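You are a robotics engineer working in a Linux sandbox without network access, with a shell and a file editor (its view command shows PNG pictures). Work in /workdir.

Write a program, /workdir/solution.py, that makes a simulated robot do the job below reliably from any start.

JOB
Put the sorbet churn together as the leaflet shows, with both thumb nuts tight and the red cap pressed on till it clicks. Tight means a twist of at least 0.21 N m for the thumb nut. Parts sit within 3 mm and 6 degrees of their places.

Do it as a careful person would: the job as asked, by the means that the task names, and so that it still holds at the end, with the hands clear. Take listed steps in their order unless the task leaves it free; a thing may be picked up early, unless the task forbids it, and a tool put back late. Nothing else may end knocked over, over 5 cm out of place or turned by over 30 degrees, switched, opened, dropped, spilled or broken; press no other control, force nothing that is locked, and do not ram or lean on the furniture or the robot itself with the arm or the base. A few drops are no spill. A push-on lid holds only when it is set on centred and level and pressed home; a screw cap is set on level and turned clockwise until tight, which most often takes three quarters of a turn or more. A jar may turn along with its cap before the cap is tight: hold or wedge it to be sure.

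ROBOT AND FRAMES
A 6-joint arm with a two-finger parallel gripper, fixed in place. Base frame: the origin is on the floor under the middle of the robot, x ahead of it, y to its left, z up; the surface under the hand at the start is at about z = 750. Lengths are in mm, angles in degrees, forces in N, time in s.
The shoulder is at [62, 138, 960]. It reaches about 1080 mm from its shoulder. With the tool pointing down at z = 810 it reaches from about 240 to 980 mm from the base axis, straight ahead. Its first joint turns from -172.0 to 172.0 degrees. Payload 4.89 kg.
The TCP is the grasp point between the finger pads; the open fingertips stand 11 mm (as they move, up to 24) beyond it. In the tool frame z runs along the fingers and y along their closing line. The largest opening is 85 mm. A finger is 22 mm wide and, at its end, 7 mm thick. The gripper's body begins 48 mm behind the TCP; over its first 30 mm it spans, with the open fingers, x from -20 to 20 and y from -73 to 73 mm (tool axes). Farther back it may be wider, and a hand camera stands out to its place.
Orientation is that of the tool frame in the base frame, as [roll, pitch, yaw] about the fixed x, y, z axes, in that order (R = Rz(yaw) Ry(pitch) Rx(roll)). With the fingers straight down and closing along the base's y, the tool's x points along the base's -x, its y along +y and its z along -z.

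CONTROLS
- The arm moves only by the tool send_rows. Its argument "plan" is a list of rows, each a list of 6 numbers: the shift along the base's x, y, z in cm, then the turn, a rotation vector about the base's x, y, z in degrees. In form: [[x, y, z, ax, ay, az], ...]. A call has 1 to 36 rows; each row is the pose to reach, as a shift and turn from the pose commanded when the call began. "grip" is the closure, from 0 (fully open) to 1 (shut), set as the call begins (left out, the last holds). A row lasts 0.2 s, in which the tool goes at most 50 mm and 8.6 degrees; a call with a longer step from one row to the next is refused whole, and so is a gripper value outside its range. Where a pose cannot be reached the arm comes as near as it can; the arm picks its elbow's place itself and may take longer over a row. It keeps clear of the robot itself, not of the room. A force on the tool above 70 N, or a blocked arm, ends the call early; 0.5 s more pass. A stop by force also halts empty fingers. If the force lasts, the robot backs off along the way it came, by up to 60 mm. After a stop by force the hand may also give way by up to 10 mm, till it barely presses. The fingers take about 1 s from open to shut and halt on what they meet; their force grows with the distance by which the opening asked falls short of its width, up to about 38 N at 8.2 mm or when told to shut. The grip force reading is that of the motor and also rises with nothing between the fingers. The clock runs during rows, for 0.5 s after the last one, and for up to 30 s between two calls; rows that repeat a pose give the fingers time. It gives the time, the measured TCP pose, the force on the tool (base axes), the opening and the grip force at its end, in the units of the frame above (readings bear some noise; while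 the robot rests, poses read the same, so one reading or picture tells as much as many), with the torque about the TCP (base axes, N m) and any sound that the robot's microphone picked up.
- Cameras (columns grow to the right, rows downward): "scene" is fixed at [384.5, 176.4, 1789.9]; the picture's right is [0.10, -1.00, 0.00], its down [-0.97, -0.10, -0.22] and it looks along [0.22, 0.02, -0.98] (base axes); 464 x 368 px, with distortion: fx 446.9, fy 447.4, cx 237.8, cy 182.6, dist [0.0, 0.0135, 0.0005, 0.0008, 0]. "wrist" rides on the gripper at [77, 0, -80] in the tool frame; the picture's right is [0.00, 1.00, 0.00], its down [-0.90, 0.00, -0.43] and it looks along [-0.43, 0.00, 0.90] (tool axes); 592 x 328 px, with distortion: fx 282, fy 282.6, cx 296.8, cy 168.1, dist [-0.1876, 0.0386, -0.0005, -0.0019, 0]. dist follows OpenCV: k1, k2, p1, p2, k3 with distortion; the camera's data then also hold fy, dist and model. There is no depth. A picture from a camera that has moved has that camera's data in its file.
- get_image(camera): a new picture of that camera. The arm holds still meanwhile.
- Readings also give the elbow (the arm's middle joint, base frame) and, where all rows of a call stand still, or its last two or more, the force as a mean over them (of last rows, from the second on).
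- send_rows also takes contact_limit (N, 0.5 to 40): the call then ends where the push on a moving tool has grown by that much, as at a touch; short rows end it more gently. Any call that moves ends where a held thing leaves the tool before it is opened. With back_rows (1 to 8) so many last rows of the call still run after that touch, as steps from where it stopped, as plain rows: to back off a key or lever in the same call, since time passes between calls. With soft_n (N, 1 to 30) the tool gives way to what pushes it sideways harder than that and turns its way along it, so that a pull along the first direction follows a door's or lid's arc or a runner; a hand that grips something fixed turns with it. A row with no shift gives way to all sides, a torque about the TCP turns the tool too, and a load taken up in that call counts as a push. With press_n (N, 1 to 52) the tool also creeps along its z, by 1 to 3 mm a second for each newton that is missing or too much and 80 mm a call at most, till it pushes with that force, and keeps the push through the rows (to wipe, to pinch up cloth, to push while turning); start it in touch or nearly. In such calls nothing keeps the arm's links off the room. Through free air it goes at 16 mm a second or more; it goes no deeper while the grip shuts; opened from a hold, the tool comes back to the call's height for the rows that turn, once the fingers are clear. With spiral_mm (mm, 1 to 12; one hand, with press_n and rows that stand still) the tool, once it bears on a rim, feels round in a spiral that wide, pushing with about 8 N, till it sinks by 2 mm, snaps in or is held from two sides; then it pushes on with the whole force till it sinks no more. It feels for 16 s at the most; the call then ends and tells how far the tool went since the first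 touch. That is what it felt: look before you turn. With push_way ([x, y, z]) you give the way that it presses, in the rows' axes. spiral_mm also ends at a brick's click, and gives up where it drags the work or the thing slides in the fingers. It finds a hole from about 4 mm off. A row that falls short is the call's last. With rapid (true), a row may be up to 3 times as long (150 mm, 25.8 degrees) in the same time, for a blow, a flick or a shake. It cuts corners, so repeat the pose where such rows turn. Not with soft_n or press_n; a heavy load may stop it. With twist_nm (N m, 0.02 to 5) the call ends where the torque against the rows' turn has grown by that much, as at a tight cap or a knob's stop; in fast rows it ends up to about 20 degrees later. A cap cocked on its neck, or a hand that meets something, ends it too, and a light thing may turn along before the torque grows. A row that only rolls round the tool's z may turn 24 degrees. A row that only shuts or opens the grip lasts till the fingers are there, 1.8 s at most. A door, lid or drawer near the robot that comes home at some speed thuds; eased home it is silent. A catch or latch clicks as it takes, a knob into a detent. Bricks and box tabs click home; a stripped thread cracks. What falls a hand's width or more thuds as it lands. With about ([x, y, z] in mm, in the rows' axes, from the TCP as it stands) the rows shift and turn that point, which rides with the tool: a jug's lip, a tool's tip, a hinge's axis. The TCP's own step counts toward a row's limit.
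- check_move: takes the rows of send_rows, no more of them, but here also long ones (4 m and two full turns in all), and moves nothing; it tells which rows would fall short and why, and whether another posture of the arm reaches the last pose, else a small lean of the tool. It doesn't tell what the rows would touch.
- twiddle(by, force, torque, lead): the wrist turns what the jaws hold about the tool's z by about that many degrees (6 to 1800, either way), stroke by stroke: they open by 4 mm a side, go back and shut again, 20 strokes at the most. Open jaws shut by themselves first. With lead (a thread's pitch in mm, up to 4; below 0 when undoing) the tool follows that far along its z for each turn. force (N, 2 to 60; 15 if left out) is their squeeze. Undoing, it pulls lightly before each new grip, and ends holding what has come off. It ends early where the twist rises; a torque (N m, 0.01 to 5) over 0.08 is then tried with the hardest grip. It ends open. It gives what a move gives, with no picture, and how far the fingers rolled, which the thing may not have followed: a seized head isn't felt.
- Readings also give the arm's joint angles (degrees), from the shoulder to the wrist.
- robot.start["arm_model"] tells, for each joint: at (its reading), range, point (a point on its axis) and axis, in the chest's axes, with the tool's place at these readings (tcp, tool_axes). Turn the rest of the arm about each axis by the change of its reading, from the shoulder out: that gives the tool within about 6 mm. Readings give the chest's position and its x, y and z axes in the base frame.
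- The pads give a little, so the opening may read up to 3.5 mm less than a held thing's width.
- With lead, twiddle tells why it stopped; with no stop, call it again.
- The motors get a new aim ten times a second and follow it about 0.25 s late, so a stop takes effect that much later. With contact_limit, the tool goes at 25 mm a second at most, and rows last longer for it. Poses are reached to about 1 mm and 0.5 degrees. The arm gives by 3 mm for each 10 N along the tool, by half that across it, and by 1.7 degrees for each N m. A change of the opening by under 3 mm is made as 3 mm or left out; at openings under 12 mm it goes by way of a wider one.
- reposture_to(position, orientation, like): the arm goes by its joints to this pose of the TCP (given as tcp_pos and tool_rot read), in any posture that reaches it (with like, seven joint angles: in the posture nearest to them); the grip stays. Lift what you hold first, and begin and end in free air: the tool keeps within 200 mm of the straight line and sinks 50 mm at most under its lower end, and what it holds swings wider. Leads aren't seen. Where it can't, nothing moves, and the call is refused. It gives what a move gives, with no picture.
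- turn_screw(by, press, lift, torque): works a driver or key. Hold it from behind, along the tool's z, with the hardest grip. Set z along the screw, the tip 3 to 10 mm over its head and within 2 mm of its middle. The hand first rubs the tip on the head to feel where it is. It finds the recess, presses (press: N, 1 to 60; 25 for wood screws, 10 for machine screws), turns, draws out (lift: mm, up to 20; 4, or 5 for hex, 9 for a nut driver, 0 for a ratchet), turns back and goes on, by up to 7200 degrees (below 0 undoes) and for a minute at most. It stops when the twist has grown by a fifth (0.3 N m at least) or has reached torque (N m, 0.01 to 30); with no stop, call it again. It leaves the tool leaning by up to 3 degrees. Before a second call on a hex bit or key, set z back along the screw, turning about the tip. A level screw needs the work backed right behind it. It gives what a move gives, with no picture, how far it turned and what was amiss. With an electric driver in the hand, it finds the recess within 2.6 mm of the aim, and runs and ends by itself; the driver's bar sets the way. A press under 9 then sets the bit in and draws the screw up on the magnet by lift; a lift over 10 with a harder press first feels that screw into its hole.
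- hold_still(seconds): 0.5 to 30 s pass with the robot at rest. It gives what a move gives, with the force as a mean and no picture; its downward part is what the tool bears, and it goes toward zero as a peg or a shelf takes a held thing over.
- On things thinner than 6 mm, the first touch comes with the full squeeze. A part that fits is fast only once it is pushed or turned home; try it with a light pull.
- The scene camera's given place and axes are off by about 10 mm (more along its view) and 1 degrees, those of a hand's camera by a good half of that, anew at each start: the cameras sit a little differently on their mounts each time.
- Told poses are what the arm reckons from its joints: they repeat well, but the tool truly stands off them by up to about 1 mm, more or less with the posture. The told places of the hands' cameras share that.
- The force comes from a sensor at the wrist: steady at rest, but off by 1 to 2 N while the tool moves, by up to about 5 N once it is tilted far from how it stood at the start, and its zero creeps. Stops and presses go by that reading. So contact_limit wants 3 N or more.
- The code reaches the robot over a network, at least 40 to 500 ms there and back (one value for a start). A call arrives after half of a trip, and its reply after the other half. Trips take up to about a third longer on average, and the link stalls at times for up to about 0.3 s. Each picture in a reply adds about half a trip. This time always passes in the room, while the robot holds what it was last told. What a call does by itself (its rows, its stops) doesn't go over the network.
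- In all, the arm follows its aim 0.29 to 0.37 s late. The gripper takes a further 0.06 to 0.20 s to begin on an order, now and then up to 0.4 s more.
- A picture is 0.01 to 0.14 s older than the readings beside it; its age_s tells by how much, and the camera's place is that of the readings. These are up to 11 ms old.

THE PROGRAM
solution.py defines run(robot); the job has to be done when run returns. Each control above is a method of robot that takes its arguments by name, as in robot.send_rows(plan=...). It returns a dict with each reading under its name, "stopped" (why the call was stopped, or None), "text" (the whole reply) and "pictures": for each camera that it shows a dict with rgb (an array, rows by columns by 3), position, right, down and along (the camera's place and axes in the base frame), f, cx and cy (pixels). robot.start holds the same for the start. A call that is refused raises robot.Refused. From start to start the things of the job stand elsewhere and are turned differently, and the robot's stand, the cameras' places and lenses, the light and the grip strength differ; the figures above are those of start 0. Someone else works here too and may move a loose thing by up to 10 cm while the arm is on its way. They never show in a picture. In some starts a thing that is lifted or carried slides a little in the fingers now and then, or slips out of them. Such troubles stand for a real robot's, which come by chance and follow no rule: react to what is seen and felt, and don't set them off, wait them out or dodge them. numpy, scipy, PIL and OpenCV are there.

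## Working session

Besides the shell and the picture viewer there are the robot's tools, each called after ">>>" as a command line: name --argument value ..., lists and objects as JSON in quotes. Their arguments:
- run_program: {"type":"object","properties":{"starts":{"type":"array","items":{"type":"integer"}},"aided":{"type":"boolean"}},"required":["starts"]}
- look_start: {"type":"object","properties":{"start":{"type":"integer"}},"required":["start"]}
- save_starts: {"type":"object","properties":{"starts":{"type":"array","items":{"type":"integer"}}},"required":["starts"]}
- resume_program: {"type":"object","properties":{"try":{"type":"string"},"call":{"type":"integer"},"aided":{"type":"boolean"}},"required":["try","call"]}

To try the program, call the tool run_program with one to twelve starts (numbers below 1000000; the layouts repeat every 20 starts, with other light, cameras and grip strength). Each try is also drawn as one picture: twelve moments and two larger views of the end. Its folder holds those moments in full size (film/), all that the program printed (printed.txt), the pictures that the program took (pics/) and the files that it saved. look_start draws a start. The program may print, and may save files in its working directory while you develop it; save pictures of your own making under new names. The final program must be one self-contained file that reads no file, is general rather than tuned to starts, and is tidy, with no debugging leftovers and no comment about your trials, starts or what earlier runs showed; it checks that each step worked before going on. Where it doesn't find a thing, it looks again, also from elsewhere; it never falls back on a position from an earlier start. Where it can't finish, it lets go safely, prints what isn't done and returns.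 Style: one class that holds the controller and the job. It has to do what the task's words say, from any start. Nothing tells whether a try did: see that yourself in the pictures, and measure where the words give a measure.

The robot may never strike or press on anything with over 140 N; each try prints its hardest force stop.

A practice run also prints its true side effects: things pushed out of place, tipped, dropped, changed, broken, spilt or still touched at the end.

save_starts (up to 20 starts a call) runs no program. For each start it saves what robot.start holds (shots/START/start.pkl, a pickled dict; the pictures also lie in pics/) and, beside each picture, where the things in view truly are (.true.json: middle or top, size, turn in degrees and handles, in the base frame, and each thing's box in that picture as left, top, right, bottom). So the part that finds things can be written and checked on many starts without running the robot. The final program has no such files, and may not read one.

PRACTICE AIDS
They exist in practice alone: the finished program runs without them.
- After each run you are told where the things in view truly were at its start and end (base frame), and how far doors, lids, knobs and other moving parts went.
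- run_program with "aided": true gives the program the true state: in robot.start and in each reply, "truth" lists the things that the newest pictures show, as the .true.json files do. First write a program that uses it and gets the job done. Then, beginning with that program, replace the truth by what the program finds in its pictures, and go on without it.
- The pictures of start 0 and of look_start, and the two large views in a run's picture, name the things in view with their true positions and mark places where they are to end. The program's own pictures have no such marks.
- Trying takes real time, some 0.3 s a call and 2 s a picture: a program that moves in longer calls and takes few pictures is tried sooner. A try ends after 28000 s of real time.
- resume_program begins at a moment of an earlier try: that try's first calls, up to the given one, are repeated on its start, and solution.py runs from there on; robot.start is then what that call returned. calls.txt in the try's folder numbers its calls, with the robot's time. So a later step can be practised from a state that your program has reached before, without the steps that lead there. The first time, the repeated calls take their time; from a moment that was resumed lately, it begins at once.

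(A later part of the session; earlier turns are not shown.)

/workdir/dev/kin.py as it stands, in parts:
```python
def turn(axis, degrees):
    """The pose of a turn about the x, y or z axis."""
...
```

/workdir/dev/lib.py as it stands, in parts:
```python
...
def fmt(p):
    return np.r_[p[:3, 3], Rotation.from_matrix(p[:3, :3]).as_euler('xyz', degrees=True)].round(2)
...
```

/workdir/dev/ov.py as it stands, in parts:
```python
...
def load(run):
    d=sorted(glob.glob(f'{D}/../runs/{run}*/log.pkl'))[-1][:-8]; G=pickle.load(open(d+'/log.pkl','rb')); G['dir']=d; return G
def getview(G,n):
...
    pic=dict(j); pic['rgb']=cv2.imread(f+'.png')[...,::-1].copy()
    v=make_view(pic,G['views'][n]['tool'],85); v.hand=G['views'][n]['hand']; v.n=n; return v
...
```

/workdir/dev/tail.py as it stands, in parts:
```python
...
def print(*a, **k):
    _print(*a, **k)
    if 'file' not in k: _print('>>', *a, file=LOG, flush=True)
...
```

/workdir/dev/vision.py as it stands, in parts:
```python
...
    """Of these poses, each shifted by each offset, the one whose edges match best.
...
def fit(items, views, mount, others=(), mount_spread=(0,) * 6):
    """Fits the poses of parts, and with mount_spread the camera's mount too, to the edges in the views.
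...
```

```bash
cd /workdir/dev && cat vision.py detect.py
```

```text
def project(lens, points):
    """The pixels of points in the camera's frame; those outside the lens's field fall far off."""
    k1, k2, p1, p2, k3 = lens["dist"]
    depth = np.maximum(points[..., 2], 1.0)
    x, y = points[..., 0] / depth, points[..., 1] / depth
    r2 = x * x + y * y
    radial = np.where(r2 < 3.5, 1 + r2 * (k1 + r2 * (k2 + r2 * k3)), 5.0)
    u = x * radial + 2 * p1 * x * y + p2 * (r2 + 2 * x * x)
    v = y * radial + 2 * p2 * x * y + p1 * (r2 + 2 * y * y)
    return np.stack([lens["f"] * u + lens["cx"], lens["fy"] * v + lens["cy"]], -1)


def sample(image, pixels):
    """The image at a two-dimensional array of pixels."""
    return cv2.remap(image, pixels.astype(np.float32), None, cv2.INTER_LINEAR, borderMode=cv2.BORDER_REPLICATE)


def in_frame(view, pixels, margin=3):
    size = np.array(view.rgb.shape[1::-1])
    return np.all((pixels > margin) & (pixels < size - 1 - margin), axis=-1)


def opponents(rgb):
    """Brightness and two colour differences, the latter stressed since shadows leave them alone."""
    mix = np.array([[0.3, 0.5, 0.2], [0.9, -0.9, 0.0], [0.45, 0.45, -0.9]], np.float32)
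    return rgb @ mix.T


def edge_field(rgb):
    """The direction of edges as cosine and sine of twice its angle, fading out where they are weak."""
    image = opponents(cv2.GaussianBlur(rgb, (0, 0), 0.7))
    gx, gy = cv2.Sobel(image, cv2.CV_32F, 1, 0) / 8, cv2.Sobel(image, cv2.CV_32F, 0, 1) / 8
    xx, yy, xy = (gx * gx).sum(-1), (gy * gy).sum(-1), (gx * gy).sum(-1)
    floor = 3 * np.median(xx + yy) + (0.025 * image[..., 0] + 0.5) ** 2
    return np.dstack([xx - yy, 2 * xy]) / (xx + yy + floor)[..., None]


def camera_pose(picture):
    pose = shift(*picture["position"])
    axes = np.stack([picture["right"], picture["down"], picture["along"]], axis=1)
    pose[:3, :3] = Rotation.from_matrix(axes).as_matrix()
    return pose


def make_view(picture, tool, opening):
    """A picture of the wrist camera; hand lists the solids that ride along in front of it."""
    rgb = picture["rgb"].astype(np.float32)
    return SimpleNamespace(rgb=rgb, lens=picture, tool=tool, hand=fingers(opening), edges=edge_field(rgb), signal=opponents(rgb))


def hidden(points, eye, solids, margin):
    """Which points the solids, grown by the margin, hide from the eye."""
    result = np.zeros(len(points), bool)
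    for solid in solids:
        room = solid.faces[:, 3] + margin - points @ solid.faces[:, :3].T
        rate = (eye - points) @ solid.faces[:, :3].T + 1e-9
        enter = np.where(rate < 0, room / rate, 0).max(axis=1)
        leave = np.where(rate > 0, room / rate, 1).min(axis=1)
        result |= enter < leave
    return result


def unhidden(points, pose, view, mount, others):
    """Which points of a part at this pose neither the fingers nor other parts hide."""
    camera = view.tool @ mount
    seen = in_frame(view, project(view.lens, apply(inv(camera) @ pose, points)))
    for solids, place, margin in [(view.hand, view.tool, 0.8)] + [(MODELS[n].solids, p, -0.5) for n, p in others]:
        seen &= ~hidden(apply(inv(place) @ pose, points), apply(inv(place), camera[:3, 3]), solids, margin)
    return seen


def visible_edges(part, pose, view, mount, others):
    """The points on a part's edges that a view shows, and the normals of these edges in the picture."""
    to_camera = inv(view.tool @ mount) @ pose
    eye = inv(to_camera)[:3, 3]
    edges = [part.edges]
    for radius, z0, z1, x, y in part.rods:
        distance, bearing = np.hypot(eye[0] - x, eye[1] - y), np.arctan2(eye[1] - y, eye[0] - x)
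        if distance > radius + 0.12 * (eye[2] - z0):
            angles = bearing + np.array([-1, 1]) * np.arccos(radius / distance)
            edges.append(uprights(np.c_[x + radius * np.cos(angles), y + radius * np.sin(angles)], z0, z1))
    edges = np.vstack(edges)
    seen = ~hidden(edges[:, :3], eye, part.solids, -0.2) & unhidden(edges[:, :3], pose, view, mount, others)
    points, directions = edges[seen, :3], edges[seen, 3:]
    along = project(view.lens, apply(to_camera, points + directions)) - project(view.lens, apply(to_camera, points))
    length = np.linalg.norm(along, axis=1)
    long_enough = length > 0.15 * np.median(length) if len(length) else length > 0
    return points[long_enough], (along[:, ::-1] * (1, -1) / (length[:, None] + 1e-9))[long_enough]


def search(part, poses, offsets, views, mount, others=(), blur=1.0, reluctance=0.003):
    """Of these poses, each shifted by each offset, the one whose edges match best.

    Where the pictures leave it open, the first pose and no offset are preferred.
    """
    fields = [cv2.GaussianBlur(view.edges, (0, 0), blur) if blur else view.edges for view in views]
    best = (-1.0, poses[0])
    for pose in poses:
        total, count = np.zeros(len(offsets)), 10
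        for view, field in zip(views, fields):
            points, normals = visible_edges(part, pose, view, mount, others)
            if len(points):
                to_camera = inv(view.tool @ mount)
                spots = apply(to_camera @ pose, points) + (offsets @ to_camera[:3, :3].T)[:, None]
                doubled = np.c_[normals[:, 0] ** 2 - normals[:, 1] ** 2, 2 * normals[:, 0] * normals[:, 1]]
                total += np.einsum("knc,nc->k", sample(field, project(view.lens, spots)), doubled)
                count += len(points)
        score = total / count - reluctance * (np.linalg.norm(offsets, axis=1) + np.linalg.norm(between(poses[0], pose)[3:]))
        if score.max() > best[0]:
            best = (score.max(), shift(*offsets[score.argmax()]) @ pose)
    return best[1]


def nearest_edges(view, pixels, normals, reach):
    """How far along each normal the picture's edge lies, in pixels, and how clear it is (0 to 1)."""
    steps = np.arange(-2 * reach - 1, 2 * reach + 1.1, 0.5)
    line = pixels[:, None] + normals[:, None] * steps[:, None]
    aside = (normals[:, ::-1] * (1, -1))[:, None]
    profile = sum(sample(view.signal, line + k * aside) for k in (-1, 0, 1)) / 3
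    slope = np.linalg.norm(profile[:, 3:] - profile[:, :-3], axis=2) / 1.5
    steps = steps[:-3] + 0.75
    left, middle, right = slope[:, :-2], slope[:, 1:-1], slope[:, 2:]
    merit = np.where((middle >= left) & (middle > right), middle, 0) * np.exp(-0.5 * (steps[1:-1] / reach) ** 2)
    at = np.arange(len(pixels)), merit.argmax(axis=1)
    fraction = (left[at] - right[at]) / np.minimum(left[at] - 2 * middle[at] + right[at], -1e-6) / 2
    floor = 0.04 * profile[..., 0].mean(axis=1) + 2
    return steps[1:-1][at[1]] + 0.5 * np.clip(fraction, -0.5, 0.5), merit[at] ** 2 / (merit[at] ** 2 + floor ** 2)


def fit(items, views, mount, others=(), mount_spread=(0,) * 6):
    """Fits the poses of parts, and with mount_spread the camera's mount too, to the edges in the views.

    Each item is (model, pose, spread); a spread tells how far the pose may be off along and about its own
    axes (mm, degrees). Returns the poses, the mount, and for each part the share of its edges found in place.
    """
    scale = np.array([spread for _, _, spread in items] + [mount_spread], float)
    state, shares = np.zeros(scale.shape), np.zeros(len(items))
    for reach in (2.5, 2.0, 1.5, 1.2, 1.0, 1.0):
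        rows, gaps, weights, clarity, owners = [], [], [], [], []
        for (k, (part, start, _)), view in product(enumerate(items), views):
            def pixels_at(state):
                to_camera = inv(view.tool @ mount @ nudge(state[-1] * scale[-1])) @ start @ nudge(state[k] * scale[k])
                return project(view.lens, apply(to_camera, points))

            points, normals = visible_edges(part, start @ nudge(state[k] * scale[k]), view, mount @ nudge(state[-1] * scale[-1]),
                                            [(name, pose) for name, pose in others if pose is not start])
            if len(points):
                pixels, slopes = pixels_at(state), np.zeros((len(points), *state.shape))
                for owner, axis in product((k, -1), range(6)):
                    if scale[owner, axis]:
                        trial = state.copy()
                        trial[owner, axis] += 0.01
                        slopes[:, owner, axis] = np.sum((pixels_at(trial) - pixels) * normals, axis=1) / 0.01
                gap, clear = nearest_edges(view, pixels, normals, reach)
                rows.append(slopes.reshape(len(points), -1))
                gaps.append(gap)
                weights.append(clear * min(1.0, 60 / len(points)))
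                clarity.append(clear)
                owners.append(np.full(len(points), k))
        if not rows:
            break
        rows, gaps, weights, clarity, owners = (np.concatenate(pieces) for pieces in (rows, gaps, weights, clarity, owners))
        step = np.zeros(state.size)
        for _ in range(4):
            weighted = rows.T * weights / (1 + ((gaps - rows @ step) / (0.5 * reach)) ** 2)
            step = np.linalg.solve(weighted @ rows + np.eye(state.size), weighted @ gaps - state.ravel())
        state += step.reshape(state.shape)
        in_place = clarity * (np.abs(gaps - rows @ step) < 0.8)
        shares = np.bincount(owners, in_place, len(items)) / (np.bincount(owners, minlength=len(items)) + 10)
    changes = [nudge(six) for six in state * scale]
    return [start @ change for (_, start, _), change in zip(items, changes)], mount @ changes[-1], shares


def refine(part, pose, spread, views, mount, others=()):
    """One part's fitted pose, and the share of its edges found in place."""
    poses, _, shares = fit([(part, pose, np.multiply(spread, (1, 1, 1, 1, 1, part.symmetry > 0)))], views, mount, others)
    return poses[0], shares[0]
TABLE_Z = 750.0
HUES = {"wood": (0.30, -0.37, 0.13), "green": (-0.5, -0.24, 0.22), "blue": (-0.48, 0.31, 0.2),
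        "brass": (0.26, -0.85, 0.25), "red": (1.05, -0.05, 0.4), "grey": (0.0, 0.02, 0.12)}


def likeness(colour, rgb, level):
    """How well pixels fit a named colour (0 to 1) in a picture of this general brightness."""
    if colour == "busy":
        return cv2.GaussianBlur(np.linalg.norm(edge_field(rgb), axis=2), (0, 0), 1.5)
    logs = np.log(rgb + 12)
    red, blue, width = HUES.get(colour, HUES["grey"])
    off = (logs[..., 0] - logs[..., 1] - red) ** 2 + (logs[..., 2] - logs[..., 1] - blue) ** 2
    fit = np.exp(-0.5 * off / width ** 2)
    if colour == "black":
        fit *= np.clip((np.log(level + 12) - logs[..., 1] - 0.2) / 0.35, 0, 1)
    return fit


def colour_match(part, pose, views, mount, others=()):
    """The mean fit of a part's colours at this pose."""
    fits = []
    for view in views:
        to_camera = inv(view.tool @ mount) @ pose
        for colour, points in part.colours:
            seen = unhidden(points, pose, view, mount, others) & ~hidden(points, inv(to_camera)[:3, 3], part.solids, -1.5)
            if colour != "busy" and seen.any():
                pixels = project(view.lens, apply(to_camera, points[seen]))
                fits += list(likeness(colour, sample(view.rgb, pixels[None]), np.median(view.rgb))[0])
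    return np.sum(fits) / (len(fits) + 2)


def uncovered(view, mount, others):
    """A mask of the pixels that show neither the fingers nor the given parts."""
    mask = np.ones(view.rgb.shape[:2], np.float32)
    for solids, pose in [(view.hand, view.tool)] + [(MODELS[name].solids, pose) for name, pose in others]:
        for solid in solids:
            a, b = solid.corners[:, None, None], solid.corners[None, :, None]
            filled = (a + (b - a) * np.linspace(0, 1, 5 if len(a) > 8 else 20)[:, None]).reshape(-1, 3)
            points = apply(inv(view.tool @ mount) @ pose, filled)
            points = points[np.hypot(points[:, 0], points[:, 1]) < 1.85 * points[:, 2]]
            if len(points) > 2:
                cv2.fillConvexPoly(mask, cv2.convexHull(project(view.lens, points).round().astype(np.int32)), 0)
    mask[[0, -1]] = mask[:, [0, -1]] = 0
    return cv2.erode(mask, np.ones((5, 5)))


def candidates(part, views, mount, others, count=6, cell=2.0):
    """The likeliest poses of a part that stands on the table, from level maps merged over the views."""
    grid = np.mgrid[330:1130:cell, -350:850:cell].transpose(1, 2, 0).astype(np.float32)
    masks = [uncovered(view, mount, others) for view in views]

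    def merged(z, feature):
        points = np.dstack([grid, np.full(grid.shape[:2], TABLE_Z + z, np.float32)])
        total, weights = 0.0, 0.15
        for view, mask in zip(views, masks):
            inside = apply(inv(view.tool @ mount), points).astype(np.float32)
            pixels = project(view.lens, inside)
            weight = (sample(mask, pixels) * np.clip(350 / np.linalg.norm(inside, axis=2), 0, 1.2) ** 2)[..., None]
            total = total + weight * np.atleast_3d(feature(sample(view.rgb, pixels), np.median(view.rgb)))
            weights = weights + weight
        return total / weights

    level = part.edges[(part.edges[:, 5] == 0) & (part.edges[:, 2] > 0)]
    edge_terms, colour_terms = [], []
    for z in set(level[:, 2]):
        layer = cv2.GaussianBlur(merged(z, lambda rgb, _: edge_field(rgb)), (0, 0), 0.6)
        rows = level[level[:, 2] == z]
        edge_terms.append((layer[..., 0] + 1j * layer[..., 1], rows[:, 0] + 1j * rows[:, 1], rows[:, 3] + 1j * rows[:, 4]))
    for colour, points in part.colours:
        colour_terms.append((merged(points[0, 2], partial(likeness, colour))[..., 0], points[:, 0] + 1j * points[:, 1]))

    def score(turns, gather):
        """The match, averaged over turns that are given as complex factors."""
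        edges = sum(gather(layer, np.outer(turns, places), np.outer(turns, ways) ** 2) for layer, places, ways in edge_terms)
        colours = sum(gather(layer, np.outer(turns, places), 1 / len(places)) for layer, places in colour_terms)
        return (edges / len(level) / len(turns) + 0.1) * (colours / len(colour_terms) / len(turns)) ** 2

    def steps(places):
        return np.round(np.stack([places.real.ravel(), places.imag.ravel()]) / cell).astype(int)

    def everywhere(layer, places, weights):
        half = np.abs(steps(places)).max()
        kernel = np.zeros((2 * half + 1,) * 2, complex)
        np.add.at(kernel, tuple(half - steps(places)), np.ravel(weights))
        return fftconvolve(layer, kernel, "same").real

    def at_likely(layer, places, weights):
        cells = np.ravel_multi_index(likely[:, :, None] + steps(places)[:, None], layer.shape, mode="clip")
        return np.sum(layer.ravel()[cells] * np.ravel(weights), axis=1).real

    yaws = np.arange(0, max(part.symmetry, 1), np.degrees(3 / np.hypot(level[:, 0], level[:, 1]).max()))
    turns = np.exp(1j * np.radians(yaws))
    overall = score(turns, everywhere)
    likely = np.array(np.unravel_index(np.argsort(-overall, axis=None)[:1500], overall.shape))
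    scores = np.array([score([one], at_likely) for one in turns])
    spots, best, poses = grid[tuple(likely)], scores.max(axis=0), []
    while len(poses) < count and best.max() > 0:
        k = best.argmax()
        poses.append(shift(*spots[k], TABLE_Z) @ turn("z", yaws[scores[:, k].argmax()]))
        best[np.linalg.norm(spots - spots[k], axis=1) < 22] = 0
    return poses


def offset_grid(reach, step):
    return np.array([(x, y, 0.0) for x in np.arange(-reach, reach + 1e-6, step) for y in np.arange(-reach, reach + 1e-6, step)])


def settle_pose(part, pose, views, mount, others, reach=4.0, swing=6.0):
    """The best pose on the same level within reach (mm) and swing (degrees), with its edge and colour match."""
    size = np.hypot(part.edges[:, 0], part.edges[:, 1]).max()
    step = min(np.degrees(1.2 / size), 4.0)
    half = round(min(swing, part.symmetry / 2) / step)
    poses = [pose @ turn("z", k * step) for k in sorted(range(-half, half + 1), key=abs)]
    pose = search(part, poses, offset_grid(reach, 1.0), views, mount, others)
    pose, share = refine(part, pose, (2, 2, 0, 0, 0, 4), views, mount, others)
    return pose, share, colour_match(part, pose, views, mount, others)


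def feature_rays(views):
    """For pairs of views, the rays in the camera's frame of the spots that look alike in both."""
    sift, found, pairs = cv2.SIFT_create(contrastThreshold=0.02, enable_precise_upscale=True), [], []
    for view in views:
        spots, looks = sift.detectAndCompute(view.signal[..., 0].astype(np.uint8), None)
        if len(spots) < 5:
            continue
        lens = view.lens
        matrix = np.array([[lens["f"], 0, lens["cx"]], [0, lens["fy"], lens["cy"]], [0, 0, 1]])
        flat = cv2.undistortPointsIter(np.array([[spot.pt] for spot in spots]), matrix, np.array(lens["dist"], float),
                                       None, None, (cv2.TERM_CRITERIA_COUNT, 20, 0))[:, 0]
        rays = np.c_[flat, np.ones(len(flat))] / np.sqrt(1 + np.sum(flat ** 2, axis=1))[:, None]
        for other, other_rays, other_looks in found:
            alike = np.array([(a.queryIdx, a.trainIdx) for a, b in cv2.BFMatcher().knnMatch(looks, other_looks, 2)
                              if a.distance < 0.75 * b.distance])
            if len(alike) and np.linalg.norm(between(view.tool, other.tool)[:3]) > 40:
                pairs.append((view, rays[alike[:, 0]], other, other_rays[alike[:, 1]]))
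        found.append((view, rays, looks))
    return pairs


def crossings(pairs, mount):
    """Where the paired rays come nearest, and by what angle (radians) they miss each other."""
    points, misses = [], []
    for view, rays, other, other_rays in pairs:
        first, second = view.tool @ mount, other.tool @ mount
        a, b, base = rays @ first[:3, :3].T, other_rays @ second[:3, :3].T, second[:3, 3] - first[:3, 3]
        across, plane_a, plane_b = np.cross(a, b), np.cross(base, a), np.cross(base, b)
        points.append(first[:3, 3] + a * (np.sum(plane_b * across, 1) / (np.sum(across ** 2, 1) + 1e-12))[:, None])
        misses.append(across @ base / np.sqrt(np.sum(plane_a ** 2 + plane_b ** 2, 1)))
    return np.vstack(points), np.concatenate(misses)


def rough_mount(pairs, told):
    """The camera's mount that makes the paired rays meet. Its place along the tool cannot be told this way."""
    def mount(five):
        return moved(told, np.insert(five, 2, 0))

    def residuals(five):
        return np.r_[300 * crossings(pairs, mount(five))[1], five / (12, 12, 2, 2, 2)]

    five = np.zeros(5)
    for scale in (3.0, 1.0, 0.5):
        five = least_squares(residuals, five, loss="cauchy", f_scale=scale).x
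    return mount(five)


def find_leaflet(pairs, views, mount):
    """The pose of the leaflet, the slanted face that holds most of the matched spots; or None."""
    points, misses = crossings(pairs, mount)
    points = points[(np.abs(misses) < 0.005) & (points[:, 2] > TABLE_Z + 8) & (points[:, 2] < TABLE_Z + 270)]
    most, pose = 20, None
    for yaw in np.arange(-45, 45.1, 0.5):
        local = apply(turn("z", -yaw), points)
        feet = local[:, 0] - LEAFLET_SLANT * (local[:, 2] - TABLE_Z)
        close = np.abs(feet[:, None] - feet) < 5
        if len(points) and close.sum(axis=1).max() > most:
            on = close[close.sum(axis=1).argmax()]
            most, pose = on.sum(), turn("z", yaw) @ shift(np.median(feet[on]), np.median(local[on, 1]), TABLE_Z) @ turn("x", 90)
    if pose is None:
        return None
    offsets = np.array([(x, 0, z) for x in np.arange(-12, 12.1, 2) for z in np.arange(-160, 160.1, 2)]) @ pose[:3, :3].T
    return search(MODELS["leaflet"], [pose @ turn("y", a) for a in np.arange(-3, 3.1, 0.75)], offsets, views, mount, (), 1.5, 0)
```

```bash
cd /workdir/dev && cat plan.py tail.py lg ov.py lib.py t6.py; ls ../runs
```

```text
def beads(start, end, radius):
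    """Balls along a line, as rows of middle and radius."""
    count = int(np.linalg.norm(np.subtract(end, start)) / radius) + 2
    return np.c_[np.linspace(start, end, count), np.full(count, radius)]


def carried(pose, balls):
    return np.c_[apply(pose, balls[:, :3]), balls[:, 3]]


@lru_cache
def hand_balls(opening):
    """Balls that fill the gripper and its camera, in the tool frame."""
    y, z = opening / 2, fingertip(opening)
    finger = np.vstack([beads((x, y + 3.75, z - 3.75), (x, y + 3.75, z - 37), 3.75) for x in (-7.3, 0, 7.3)]
                       + [beads((x, y + 7.5, z - 20), (x, y + 24, z - 51), 7.5) for x in (-4, 4)]
                       + [beads((x, y + 24, z - 51), (x, 60, -85), 9) for x in (-5, 5)]
                       + [beads((x, y + 8, z - 46), (x, 13, -77), 7) for x in (-12, 12)])
    return np.vstack([finger, finger * (1, -1, 1, 1), beads((0, -35, -80), (0, 35, -80), 20),
                      np.c_[ring(25, corners=10), np.tile((-93, 13), (10, 1))], beads((0, 0, -115), (0, 0, -295), 44),
                      beads((50, 0, -118), (78, 0, -97), 24)] + [beads((-42, y, -87), (-42, y, -107), 18) for y in (-10, 10)])


FOREARM_BALLS = beads((0, 0, 0), (0, 0, FOREARM), 52)
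WRIST_BALLS = np.vstack([beads((0, 0, 0), (0, SIDE, 0), 48), beads((-20, SIDE, 0), (WRIST, SIDE, 0), 48)])


def part_balls(part):
    points = np.vstack([part.edges[::4, :3]] + [solid.corners for solid in part.solids])
    return np.c_[points, np.zeros(len(points))]


def gap(balls, things):
    """The least distance between the balls and things that are given as (kind, pose)."""
    least = np.inf
    for kind, pose in things:
        points = apply(inv(pose), balls[:, :3])
        near = np.linalg.norm(points, axis=1) - balls[:, 3] < MODELS[kind].size + 50
        for solid in MODELS[kind].solids if near.any() else ():
            over = points[near] @ solid.faces[:, :3].T - solid.faces[:, 3]
            aside, along = np.maximum(over[:, :-2].max(axis=1), 0), np.maximum(over[:, -2:].max(axis=1), 0)
            least = min(least, np.min(np.hypot(aside, along) + np.minimum(over.max(axis=1), 0) - balls[near, 3]))
    return least


def clearance(tool, load, things):
    """How far the arm, with these balls on its tool, keeps from the things; -inf out of reach."""
    joints = joints_for(tool)
    if joints is None:
        return -np.inf
    _, elbow, pitch, _, _ = links(joints)
    balls = np.vstack([carried(tool, load), carried(elbow, FOREARM_BALLS), carried(pitch, WRIST_BALLS)])
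    if np.min(balls[:, 2] - balls[:, 3]) < TABLE_Z - 1:
        return -1.0
    return min(gap(balls, things), 50.0)


def raised(pose, height):
    return shift(z=height) @ pose


def straight(start, end, step):
    """The poses of a straight move in steps of at most that many mm, or a quarter as many degrees."""
    way = between(start, end)
    count = int(max(np.linalg.norm(way[:3]), 4 * np.linalg.norm(way[3:])) / step) + 1
    return [moved(start, way * (k + 1) / count) for k in range(count)]


def by_joints(start, end):
    """The poses of a move that turns all joints evenly, in steps that fit a row."""
    first, last = joints_for(start, slack=6), joints_for(end, slack=6)
    count = int(np.linalg.norm(between(start, end)[:3]) / 40) + 1
    while True:
        poses = [links(first + (last - first) * k / count)[-1] for k in range(1, count)] + [end]
        steps = np.array([between(a, b) for a, b in zip([start] + poses, poses)])
        if np.linalg.norm(steps[:, :3], axis=1).max() < 40 and np.linalg.norm(steps[:, 3:], axis=1).max() < 8:
            return poses
        count += 1 + count // 8


def lifted_to(pose, load, level, draw_in):
    """A reachable pose whose load clears a level, drawn in toward the arm's root by at least so much."""
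    balls = carried(pose, load)
    pose = raised(pose, max(0.0, level - np.min(balls[:, 2] - balls[:, 3])))
    inward = ROOT[:2, 3] - pose[:2, 3]
    options = (shift(*inward / np.linalg.norm(inward) * way) @ pose for way in np.arange(draw_in, 300, 15))
    return next((option for option in options if joints_for(option) is not None), None)


def route(start, end, load, things):
    """The poses of a path that keeps well clear of the things, or None."""
    wanted = min(25.0, clearance(end, load, things) - 2)
    if wanted < -2:
        return None
    near = np.linalg.norm(between(start, end)[:2]) < 100
    levels = ([0] if near else []) + [TABLE_Z + height for height in (175, 210, 250, 290)]
    best = (0.0, None)
    for draw_in, level in product((0, 60, 150), levels):
        stations = [start, lifted_to(start, load, level, draw_in), lifted_to(end, load, level, draw_in), end]
        if any(station is None for station in stations):
            continue
        poses = [pose for a, b in zip(stations, stations[1:]) if not np.allclose(a, b) for pose in by_joints(a, b)] or [end]
        room = min(clearance(pose, load, things) for pose in poses)
        if room >= wanted:
            return poses
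        best = max(best, (room, poses), key=lambda option: option[0])
    return best[1]


# ---- dev tail ----
import pickle, time, traceback, sys
LOG = open('log.txt', 'w'); VIEWS = []; FITS = []
def _f(p): return ' '.join(f'{v:.1f}' for v in np.r_[p[:3, 3], Rotation.from_matrix(p[:3, :3]).as_euler('xyz', degrees=True)])
def _v(a, n=1): return ','.join(f'{v:.{n}f}' for v in a)
def L(*a): print(*a, file=LOG, flush=True)
class Proxy:
    def __init__(s, r): s.r = r; s.start = r.start; s.Refused = r.Refused; s.n = 0; s.job = None; s.texts = []
    def __getattr__(s, name):
        def call(**kw):
            out = getattr(s.r, name)(**kw); s.n += 1
            s.texts.append((s.n, name, kw, {k: v for k, v in out.items() if k != 'pictures'}))
            if name != 'get_image':
                o = {k: (round(v, 2) if isinstance(v, float) else v) for k, v in kw.items() if k != 'plan'}
                pl = f"{len(kw['plan'])}r[{_v(np.array(kw['plan'][-1]) * [10, 10, 10, 1, 1, 1])}]" if 'plan' in kw else name
                extra = ' | '.join(l for l in out['text'].split('\n') if l.split(':')[0] not in ('time', 'tcp_pos', 'tool_rot', 'ft_force', 'ft_torque', 'grip_width', 'grip_force', 'joint angles', 'elbow', 'chest position', 'chest axes'))
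                L(f"#{s.n} t{out.get('time')} {pl} {o or ''} p={_v(out['tcp_pos'])} r={_v(out['tool_rot'])} F={_v(out['ft_force'])} T={_v(out['ft_torque'], 2)} w={out['grip_width']} {extra}")
            return out
        return call
def _name(part): return next((k for k, m in MODELS.items() if m is part), 'whole')
_make_view, _fit = make_view, fit
def make_view(picture, tool, opening):
    v = _make_view(picture, tool, opening); v.n = PROXY.n; VIEWS.append(v)
    L(f'view {v.n} cam-in-tool {_f(inv(tool) @ camera_pose(picture))}'); return v
def fit(items, views, mount, others=(), mount_spread=(0,) * 6):
    out = _fit(items, views, mount, others, mount_spread)
    FITS.append(dict(names=[_name(i[0]) for i in items], parts=[i[0] if _name(i[0]) == 'whole' else None for i in items], before=[i[1] for i in items], poses=out[0], mount=out[1], shares=out[2], views=[v.n for v in views], others=list(others), hands=[v.hand for v in views[-1:]]))
    if len(items) == 1 and not any(mount_spread): L(f"fit{len(FITS) - 1} {_name(items[0][0])} v{[v.n for v in views][-3:]} {_f(out[0][0])} d={_v(between(items[0][1], out[0][0]))} s={out[2][0]:.2f}")
    else: L(f"fit{len(FITS) - 1} mount {_f(out[1])} s={_v(out[2], 2)}")
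    return out
_print = print
def print(*a, **k):
    _print(*a, **k)
    if 'file' not in k: _print('>>', *a, file=LOG, flush=True)
def _trace(name):
    f = getattr(Churn, name)
    def g(self, *a, **k):
        L('==', name, *[x.kind for x in a if hasattr(x, 'kind')]); return f(self, *a, **k)
    setattr(Churn, name, g)
for _n in ('pick', 'fit_part', 'insert', 'calibrate', 'screw', 'survey', 'relocate', 'let_go'):
    if hasattr(Churn, _n): _trace(_n)
_run = run
def run(robot):
    global PROXY
    PROXY = Proxy(robot)
    try: _run(PROXY)
    except Exception: L(traceback.format_exc()); _print('CRASH', traceback.format_exc()[-600:])
    pickle.dump(dict(views={v.n: dict(tool=v.tool, hand=v.hand) for v in VIEWS}, fits=FITS, texts=PROXY.texts), open('log.pkl', 'wb'))
#!/bin/bash
# lg run from to : compact log
f=$(ls -d /workdir/runs/$1*/log.txt | tail -1)
sed -n "/$2/,/$3/p" $f | grep -v '^view' | sed -E 's/ ?mean force: \[[^]]*\]( \|)?//; s/ ?joints allow a turn about the tool.s z of: \[[^]]*\]( \|)?//; s/-0\.0([],])/0\1/g; s/([[,])0\.0([],])/\10\2/g; s/([[,])0\.0([],])/\10\2/g; s/ t[0-9.]+ / /; s/\{.contact_limit.: ([0-9.]+)\}/cl\1/; s/,0,0,0\]/]/; s/stopped in row ([0-9]+): the force on the tool (has )?/STOP\1 /' | grep -v -E '^#[0-9]+ 2r\[0,0,0\]  p' | cut -c1-${4:-200}
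from lib import *
import re
def load(run):
    d=sorted(glob.glob(f'{D}/../runs/{run}*/log.pkl'))[-1][:-8]; G=pickle.load(open(d+'/log.pkl','rb')); G['dir']=d; return G
def getview(G,n):
    f=sorted(glob.glob(G['dir']+'/pics/*_wrist.png'),key=lambda x:int(os.path.basename(x).split('_')[0]))[1+sorted(G['views']).index(n)][:-4]; j=json.load(open(f+'.json')); j=j.get('camera',j)
    pic=dict(j); pic['rgb']=cv2.imread(f+'.png')[...,::-1].copy()
    v=make_view(pic,G['views'][n]['tool'],85); v.hand=G['views'][n]['hand']; v.n=n; return v
def show(G,k,full=False,out=420,size=None):
    F=G['fits'][k]; v=getview(G,F['views'][-1]); v.hand=F['hands'][0]
    items=[(p or n,q) for n,p,q in zip(F['names'],F['parts'],F['poses'])]
    return overlay(v,F['mount'],items,[o for o in F['others'] if not any(np.allclose(o[1],b) for b in F['before'])],size=size,out=out)
if __name__=='__main__':
    G=load(sys.argv[1]); ims=[]
    for a in sys.argv[2:]:
        if a[0]=='v': ims.append(getview(G,int(a[1:])).rgb[::-1,::-1].astype(np.uint8))
        else: ims.append(show(G,int(a),out=500))
    mont(ims,2 if len(ims) in (2,4) or sys.argv[2][0]=='v' else 3,f'{D}/../pics/a.png')
import os, sys, json, glob, time, pickle
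D = os.path.dirname(os.path.abspath(__file__))
for f in ('head', 'kin', 'models', 'vision', 'detect', 'plan', 'job'):
    if os.path.exists(f'{D}/{f}.py'): exec(compile(open(f'{D}/{f}.py').read(), f'{D}/{f}.py', 'exec'))
from mont import mont, up
from tri import loadpics
NAMES = {'churn pail': 'pail', 'churn canister': 'canister', 'churn dasher': 'dasher', 'canister lid': 'lid', 'gear bridge': 'bridge', 'thumb nut': 'nut', 'shaft cap': 'cap', 'churn crank': 'crank', 'large gear': 'large gear', 'small gear': 'small gear', 'leaflet': 'leaflet'}
TOLD = shift(77, 0, -79.4); _a = np.radians(25.45)
TOLD[:3, :3] = np.array([[0, 1, 0], [-np.cos(_a), 0, -np.sin(_a)], [-np.sin(_a), 0, np.cos(_a)]]).T
def truth(start):
    seen = {}
    for c in ('scene', 'wrist'):
        for t in json.load(open(f'{D}/../shots/{start % 20}/pics/000_{c}.true.json'))['things']:
            seen[(t['name'], tuple(t['centre']))] = t
    return [(NAMES[t['name']], tpose(t)) for t in seen.values()]
def tpose(t):
    p = shift(*t['centre'][:2], t['foot_top_z'][0]) @ turn('z', t['yaw'])
    return p @ shift(-26.5) if t['name'] == 'churn crank' else p
def overlay(view, mount, items, others=(), size=None, out=400):
    px = []
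    for name, pose in items:
        pts, _ = visible_edges(MODELS[name] if isinstance(name, str) else name, pose, view, mount, others)
        px.append(project(view.lens, apply(inv(view.tool @ mount) @ pose, pts)))
    px = np.vstack(px)
    c = (px.min(0) + px.max(0)) / 2 if len(px) else np.array([296, 164]); size = size or (max(np.ptp(px, axis=0)) + 24 if len(px) else 300)
    s = out / size; M = np.array([[-s, 0, out / 2 + s * c[0]], [0, -s, out / 2 + s * c[1]]])
    im = cv2.warpAffine(view.rgb, M, (out, out), flags=cv2.INTER_CUBIC).clip(0, 255).astype(np.uint8)
    for q in px @ M[:, :2].T + M[:, 2]: cv2.circle(im, (int(q[0] * 16), int(q[1] * 16)), 14, (255, 0, 255), -1, cv2.LINE_AA, 4)
    return im
def fmt(p):
    return np.r_[p[:3, 3], Rotation.from_matrix(p[:3, :3]).as_euler('xyz', degrees=True)].round(2)
np.set_printoptions(suppress=True, linewidth=200)
from lib import *
import types
S=pickle.load(open('../shots/10/start.pkl','rb'))
class Mock:
    start=S
    def __init__(s): s.T=tool_pose(S); s.w=85; s.n=0
    def rd(s): return dict(tcp_pos=s.T[:3,3].copy(),tool_rot=Rotation.from_matrix(s.T[:3,:3]).as_euler('xyz',degrees=True),stopped=None,grip_width=s.w,ft_force=[0,0,0],text='',ft_torque=[0,0,0])
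    def send_rows(s,plan,grip=None,**k):
        P=[s.T]+[moved(s.T,np.array(r)*[10,10,10,1,1,1]) for r in plan]; s.n+=len(plan)
        for a,b in zip(P,P[1:]):
            d=between(a,b); assert np.linalg.norm(d[:3])<50 and np.linalg.norm(d[3:])<8.6,d
        s.T=P[-1]
        if grip is not None:
            w=85*(1-grip); s.w=w+9 if any(abs(w-max(h.width-10,0))<.01 for h in HANDLING.values()) else w
        return s.rd()
    def twiddle(s,**k): return s.rd()
    def get_image(s,camera): return dict(pictures=S['pictures'])
import lib
lib.settle_pose=lambda part,pose,*a,**k:(pose,1,1)
lib.refine=lambda part,pose,*a,**k:(pose,1)
lib.fit=lambda items,views,mount,*a:([i[1] for i in items],mount,[1])
lib.make_view=lambda p,tool,o:SimpleNamespace(tool=tool,hand=[])
OUT=[]; lib.print=lambda *a:OUT.append(a[0]) if 'Not' in a[0] or 'again' in a[0] else 0
rel=Churn.relocate
def r2(s,t): OUT.append('reloc '+t.kind); rel(s,t)
Churn.relocate=r2
for st in map(int,sys.argv[1:] or range(20)):
    m=Mock(); c=Churn(m); OUT.clear()
    c.things=[SimpleNamespace(kind=n,pose=p) for n,p in truth(st) if n!='leaflet']
    if len(c.things)<11: print(st,'incomplete',len(c.things)); continue
    c.take_stock=lambda:None
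    c.look=lambda:SimpleNamespace(tool=c.tool,hand=[])
    t=time.time(); c.run(); print(st,OUT,round(time.time()-t),m.n)
002_start3
003_start7
004_start12
005_start7
006_start1
006_start16
006_start6
006_start7
007_start10
007_start16
008_start10
008_start16
009_start16
010_start16
011_start12
011_start33
011_start44
012_start12
012_start44
012_start71
013_start10
013_start16
```

```bash
cd /workdir/dev && python3 ov.py 013_start16 59 58 && ./lg 013_start16 '== pick' '#9[0-9]' 170 | head -50; grep -n "twiddle" ../runs/013_start10/calls.txt | cut -c1-150
```

```text
== pick canister
#29 2r[0,0,0] {'grip': 0.0} p=648.4,14.7,820.0 r=-179.9,0,61.4 F=0.4,-0.2,0.1 T=0.02,0.08,0.00 w=85.2
#31 19r[228.9,391.8,141.4,14.0,-5.6,13.6]  p=877.5,407.0,961.2 r=180.0,-15.0,75.0 F=-0.3,-0.1,0.1 T=0.00,-0.04,-0.03 w=85.2
fit54 canister v[32] 885.9 437.7 750.0 0.0 0.0 0.0 d=0,-0.1,0,0,0,0.0 s=0.92
#33 4r[4.0,14.9,-58.0]  p=881.9,421.0,903.3 r=179.9,-15.0,75.1 F=0.0,-0.4,0.5 T=0.03,0.03,-0.01 w=85.2
fit55 canister v[32, 34] 885.9 437.8 750.0 0.0 0.0 0.0 d=-0.1,0.1,0,0,0,0.0 s=0.95
#35 3r[0.9,3.8,-14.5]  p=882.9,425.2,888.5 r=179.9,-15.0,75.1 F=0.0,0,0.5 T=-0.03,0.03,-0.02 w=85.2
#37 3r[-0.2,0,0.2]  p=882.8,425.1,888.7 r=179.9,-15.0,75.1 F=0.3,-0.2,0.1 T=0.03,0.05,-0.02 w=85.2
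#38 16r[3.0,11.3,-43.5] cl6 p=885.4,436.7,845.6 r=179.9,-15.0,75.1 F=-0.1,0,0.4 T=-0.04,0.02,-0.02 w=85.2
#39 2r[0,0,0] {'grip': 0.18} p=885.5,436.7,845.8 r=179.9,-15.0,75.1 F=0.1,-0.1,0.6 T=-0.04,0.02,-0.02 w=79.9
fit56 whole v[41] 885.7 438.1 840.9 -0.0 0.0 -105.0 d=-0.1,0.1,0,0,0,0.0 s=0.86
#42 6r[0,0,20.0]  p=885.3,437.1,865.4 r=179.9,-15.0,75.1 F=-0.1,0.1,-2.2 T=-0.02,0.01,-0.03 w=79.7
#43 20r[-111.8,-161.1,155.2,0.1,-0.1,107.6]  p=773.5,276.0,1020.6 r=179.7,-15.1,-177.6 F=0.7,-0.2,-2.1 T=0.02,0.07,-0.04 w=79.7
fit57 whole v[44] 719.3 273.1 750.0 0.0 0.0 92.4 d=0.2,0,0,0,0,-0.1 s=0.81
fit58 pail v[44] 719.3 273.1 750.0 0.0 0.0 92.4 d=0.0,0,0,0,0,-0.0 s=0.81
#45 4r[-52.9,-2.4,-5.0,0,0,-0.1]  p=720.5,273.3,1015.4 r=179.7,-15.1,-177.6 F=1.0,-0.1,-2.2 T=0.02,0.13,-0.04 w=79.7
fit59 whole v[46] 719.0 273.3 1010.5 0.1 0.1 2.4 d=-0.2,0,0,0,0,0.0 s=0.25
#47 2r[0.2,0,-7.0]  p=720.5,273.2,1008.3 r=179.7,-15.1,-177.6 F=0.9,0,-2.0 T=0.01,0.10,-0.02 w=79.7
== insert
#48 20r[0,0,-23.9] cl4 p=721.0,273.1,984.9 r=179.7,-15.1,-177.6 F=0.5,-0.1,-2.2 T=0.01,0.06,-0.01 w=79.7
#49 20r[0,0,-23.9] cl4 p=720.9,273.5,961.1 r=179.7,-15.1,-177.6 F=0.5,-0.3,-2.1 T=0.03,0.05,-0.03 w=79.7
#50 20r[0,0,-23.9] cl4 p=720.6,273.0,937.1 r=179.7,-15.1,-177.6 F=0.7,-0.1,-1.7 T=0.01,0.06,0.00 w=79.7
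#51 20r[0,0,-23.9] cl4 p=721.3,272.9,913.2 r=179.7,-15.1,-177.6 F=1.1,-0.4,-1.7 T=0.05,0.10,-0.03 w=79.7
#52 20r[0,0,-23.9] cl4 p=720.9,273.2,889.1 r=179.7,-15.1,-177.6 F=0.9,0.2,-2.2 T=-0.02,0.11,-0.02 w=79.7
#53 20r[0,0,-23.9] cl4 p=720.4,273.1,865.4 r=179.8,-15.1,-177.6 F=0.6,-0.3,-2.2 T=-0.06,0.07,-0.01 w=79.7
#54 9r[0,0,-9.6] cl4 p=720.6,273.0,864.9 r=179.8,-15.1,-177.6 F=0.7,0.1,-2.5 T=-0.08,0.02,-0.01 w=79.7 STOP4 changed by as much as was asked; the commanded pose now lies 
>> canister height 5.6 [-0.3 -0.   5.6  0.1  0.1 -0.1]
#55 4r[-0.3,0.3,2.0]  p=720.4,273.2,866.6 r=179.7,-15.1,-177.6 F=0.9,-0.7,-2.3 T=0.05,0.11,-0.05 w=79.7
#56 11r[0,0,-11.3] cl4 p=720.3,273.1,864.8 r=179.8,-15.1,-177.6 F=1.0,-0.1,-2.2 T=-0.04,0.08,-0.01 w=79.7 STOP5 changed by as much as was asked; the commanded pose now li
>> canister height 5.5 [-0.6  0.1  5.5  0.1  0.1 -0.1]
#57 4r[0.3,-0.7,2.1]  p=721.2,272.5,866.5 r=179.7,-15.1,-177.6 F=0.9,-0.1,-2.0 T=0.01,0.12,-0.04 w=79.7
#58 11r[0,0,-11.2] cl4 p=720.7,272.7,864.8 r=179.7,-15.1,-177.6 F=0.5,-0.2,-1.9 T=0.05,0.06,-0.05 w=79.7 STOP6 changed by as much as was asked; the commanded pose now lie
>> canister height 5.5 [-0.2 -0.1  5.5  0.2  0.1 -0.1]
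#59 4r[0.3,0.8,2.1,-0.1,0,0]  p=721.3,273.7,866.6 r=180.0,-15.2,-177.7 F=0.6,-1.6,-1.7 T=-0.16,0.11,-0.03 w=79.7
#60 11r[0,0,-11.3] cl4 p=720.7,273.2,864.8 r=179.8,-15.1,-177.6 F=0.9,0,-2.0 T=-0.07,0.13,-0.02 w=79.7 STOP5 changed by as much as was asked; the commanded pose now lies 
>> canister height 5.5 [-0.2  0.2  5.5  0.1  0.1 -0.1]
#61 4r[-0.9,-0.3,2.1]  p=720.8,273.3,866.3 r=179.8,-15.1,-177.6 F=0.8,0,-1.9 T=-0.05,0.11,-0.02 w=79.7
#62 11r[0,0,-11.0] cl4 p=720.7,273.0,864.9 r=179.7,-15.1,-177.6 F=0.7,0.3,-2.0 T=-0.06,0.07,-0.01 w=79.7 STOP5 changed by as much as was asked; the commanded pose now lie
>> canister height 5.6 [-0.2  0.2  5.6  0.2  0.1 -0.1]
#63 4r[0.7,-0.5,2.0,-0.1,0,0]  p=720.7,273.0,866.6 r=179.7,-15.1,-177.6 F=0.6,-0.1,-2.1 T=-0.01,0.08,-0.03 w=79.7
#64 11r[0,0,-11.3] cl4 p=721.3,272.8,864.8 r=179.7,-15.1,-177.6 F=0.6,-0.2,-2.3 T=0.01,0.09,-0.03 w=79.7 STOP5 changed by as much as was asked; the commanded pose now lie
>> canister height 5.5 [ 0.4 -0.   5.5  0.2  0.1 -0.1]
#65 4r[-1.0,1.1,2.1,-0.1,0,0]  p=720.3,273.5,866.9 r=-179.6,-14.9,-177.8 F=0.9,0,-2.2 T=0.01,0.11,-0.02 w=79.7
#66 11r[0,0,-11.6] cl4 p=720.2,273.5,864.5 r=-179.6,-14.9,-177.8 F=0.7,0.1,-1.9 T=-0.02,0.09,-0.02 w=79.7 STOP5 changed by as much as was asked; the commanded pose now li
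>> canister height 5.2 [-0.3 -0.5  5.2 -0.5 -0.1 -0.2]
#67 4r[-0.1,-1.4,2.4,0.6,0.2,0]  p=719.8,272.4,866.8 r=179.6,-15.1,-177.4 F=1.3,-0.2,-2.6 T=-0.02,0.12,0.00 w=79.7
#68 11r[0,0,-11.5] cl4 p=719.9,272.6,864.8 r=179.6,-15.1,-177.4 F=1.0,-0.3,-2.1 T=0.00,0.04,-0.04 w=79.7 STOP5 changed by as much as was asked; the commanded pose now lie
>> canister height 5.5 [-1.  -0.1  5.5  0.3  0.1  0. ]
#69 4r[1.8,0.8,2.1,-0.2,0,-0.1]  p=721.2,273.1,866.9 r=179.7,-15.2,-177.5 F=0.2,-1.2,-2.0 T=-0.05,0.03,-0.04 w=79.7
#70 11r[0,0,-11.6] cl4 p=721.4,273.0,864.8 r=179.7,-15.2,-177.5 F=0.6,-0.8,-2.6 T=-0.07,0.05,-0.02 w=79.7 STOP4 changed by as much as was asked; the commanded pose now li
183:183 442.7 s twiddle
184:184 495.8 s twiddle
185:185 550.3 s twiddle
217:217 653.1 s twiddle
218:218 706.5 s twiddle
219:219 760.5 s twiddle
```

View /workdir/pics/a.png

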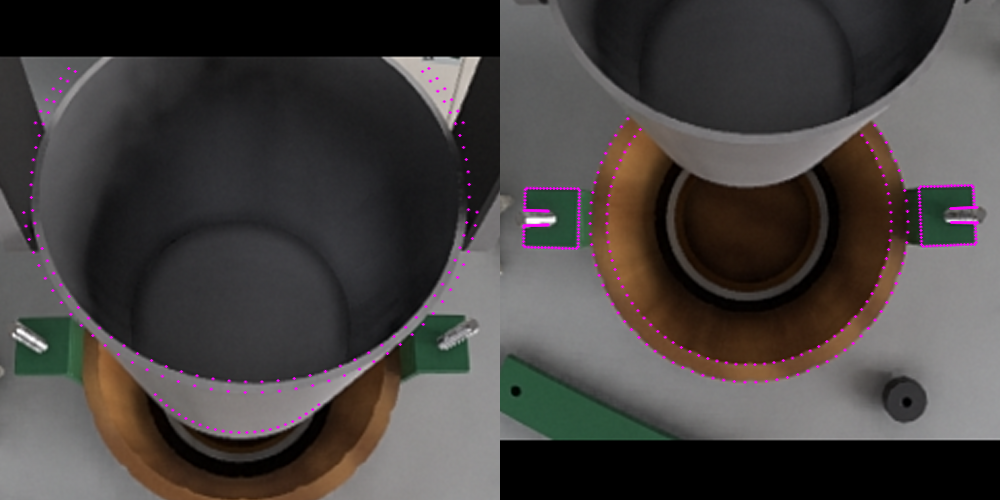

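```bash
cd /workdir/dev && cat > t9.py <<'E'
from ov import *
def held_search(part, pose, view, mount):
    axes = pose[:3,:3]
    offs = np.array([(x,0,z) for x in np.arange(-8,8.1,0.8) for z in np.arange(-14,4.1,0.8)]) @ axes.T
    poses=[pose@turn('y',a) for a in sorted(np.arange(-12,12.1,1.5),key=abs)]
    return search(part,poses,offs,[view],mount,(),1.5,0.004)
for run in sys.argv[1:]:
    G=load(run)
    for k,F in enumerate(G['fits']):
        if F['names']==['whole'] and len(F['hands'][0])==8 and not F['others']:
            v=getview(G,F['views'][-1]); v.hand=F['hands'][0]
            t=time.time(); p=held_search(F['parts'][0],F['before'][0],v,F['mount']); 
            q,_,s=fit([(F['parts'][0],p,(1,0.2,1,0.1,1,0.3))],[v],F['mount'])
            d=inv(F['before'][0])@q[0]
            print(run,k,len(F['parts'][0].edges),'share',F['shares'].round(2),'->',s.round(2),fmt(inv(F['before'][0])@p).round(1),fmt(d).round(1),round(time.time()-t,1))
E
python3 t9.py 013_start16 013_start10 008_start16 008_start10
```

```text
013_start16 56 288 share [0.86] -> [0.86] [-0.   0.  -0.4  0.   0.  -0. ] [-0.1 -0.1 -0.2 -0.  -0.1 -0. ] 0.1
013_start16 59 288 share [0.25] -> [0.74] [ 0.   0.  -4.4 -0.   1.5 -0. ] [-0.   0.1 -4.7  0.   1.3  0. ] 0.1
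013_start10 56 288 share [0.68] -> [0.68] [ 0.8 -0.  -1.2 -0.   0.   0. ] [ 0.3  0.1 -0.3  0.   0.1 -0. ] 0.1
013_start10 59 288 share [0.69] -> [0.69] [ 0.   0.  -0.4  0.   0.  -0. ] [ 0.   0.  -0.2  0.   0.   0. ] 0.1
013_start10 63 500 share [0.71] -> [0.7] [-0.  -0.  -0.4 -0.   0.  -0. ] [ 0.1  0.1 -0.5  0.  -0.1 -0. ] 0.1
013_start10 66 500 share [0.71] -> [0.71] [ 0.   0.  -0.4 -0.   0.  -0. ] [ 0.1  0.  -0.4 -0.   0.2 -0. ] 0.1
013_start10 70 170 share [0.73] -> [0.72] [ 0.   0.   0.4 -0.   0.   0. ] [ 0.1 -0.1  0.1 -0.  -0.2 -0. ] 0.1
013_start10 73 170 share [0.71] -> [0.71] [ 0.   0.  -0.4  0.   0.  -0. ] [-0.1  0.  -0.   0.  -0.2  0. ] 0.1
013_start10 79 294 share [0.74] -> [0.73] [ 0.   0.   0.4 -0.   0.  -0. ] [-0.2 -0.1  0.3  0.  -0.2 -0. ] 0.1
013_start10 82 294 share [0.82] -> [0.8] [-0.  -0.  -0.4 -0.   0.   0. ] [-0.2 -0.   0.1  0.  -0.   0. ] 0.1
013_start10 86 112 share [0.68] -> [0.67] [ 0.8  0.  -0.4 -0.   0.   0. ] [ 0.6 -0.1 -0.4  0.  -0.1  0. ] 0.0
013_start10 89 112 share [0.73] -> [0.71] [ 2.4  0.  -3.6 -0.   0.  -0. ] [ 1.5 -0.  -2.2  0.  -0.6  0. ] 0.0
013_start10 93 112 share [0.64] -> [0.63] [ 0.8  0.  -1.2  0.   0.  -0. ] [ 0.6 -0.  -0.8  0.  -0.1 -0. ] 0.0
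013_start10 96 112 share [0.61] -> [0.54] [ 1.6 -0.  -2.   0.   1.5 -0. ] [ 0.8 -0.  -1.2  0.   0.8  0. ] 0.0
013_start10 110 384 share [0.7] -> [0.69] [-0.   0.  -0.4  0.   0.  -0. ] [-0.1  0.  -0.2  0.   0.2  0. ] 0.1
013_start10 113 384 share [0.71] -> [0.71] [-0.   0.   0.4 -0.   0.  -0. ] [-0.1 -0.   0.2 -0.  -0.  -0. ] 0.1
013_start10 117 71 share [0.63] -> [0.63] [ 0.8  0.  -1.2  0.   0.   0. ] [ 0.8 -0.  -0.9  0.  -0.   0. ] 0.0
013_start10 120 71 share [0.58] -> [0.3] [ -0.    0.  -10.8   0.   -1.5   0. ] [ -0.    0.  -10.9   0.   -1.5  -0. ] 0.0
013_start10 128 280 share [0.52] -> [0.52] [ 0.8  0.  -0.4  0.   0.   0. ] [ 0.8  0.  -0.4 -0.   0.1  0. ] 0.1
013_start10 131 280 share [0.53] -> [0.53] [ 0.  -0.   0.4 -0.   0.   0. ] [-0.   0.   0.1 -0.  -0.3 -0. ] 0.1
013_start10 135 333 share [0.65] -> [0.64] [ 0.   0.   0.4  0.  -1.5 -0. ] [-0.1 -0.1  0.6  0.  -1.4 -0.1] 0.1
013_start10 138 333 share [0.71] -> [0.67] [ 1.6  0.  -2.  -0.   0.  -0. ] [ 1.4 -0.1 -1.8 -0.  -0.2 -0.2] 0.1
```

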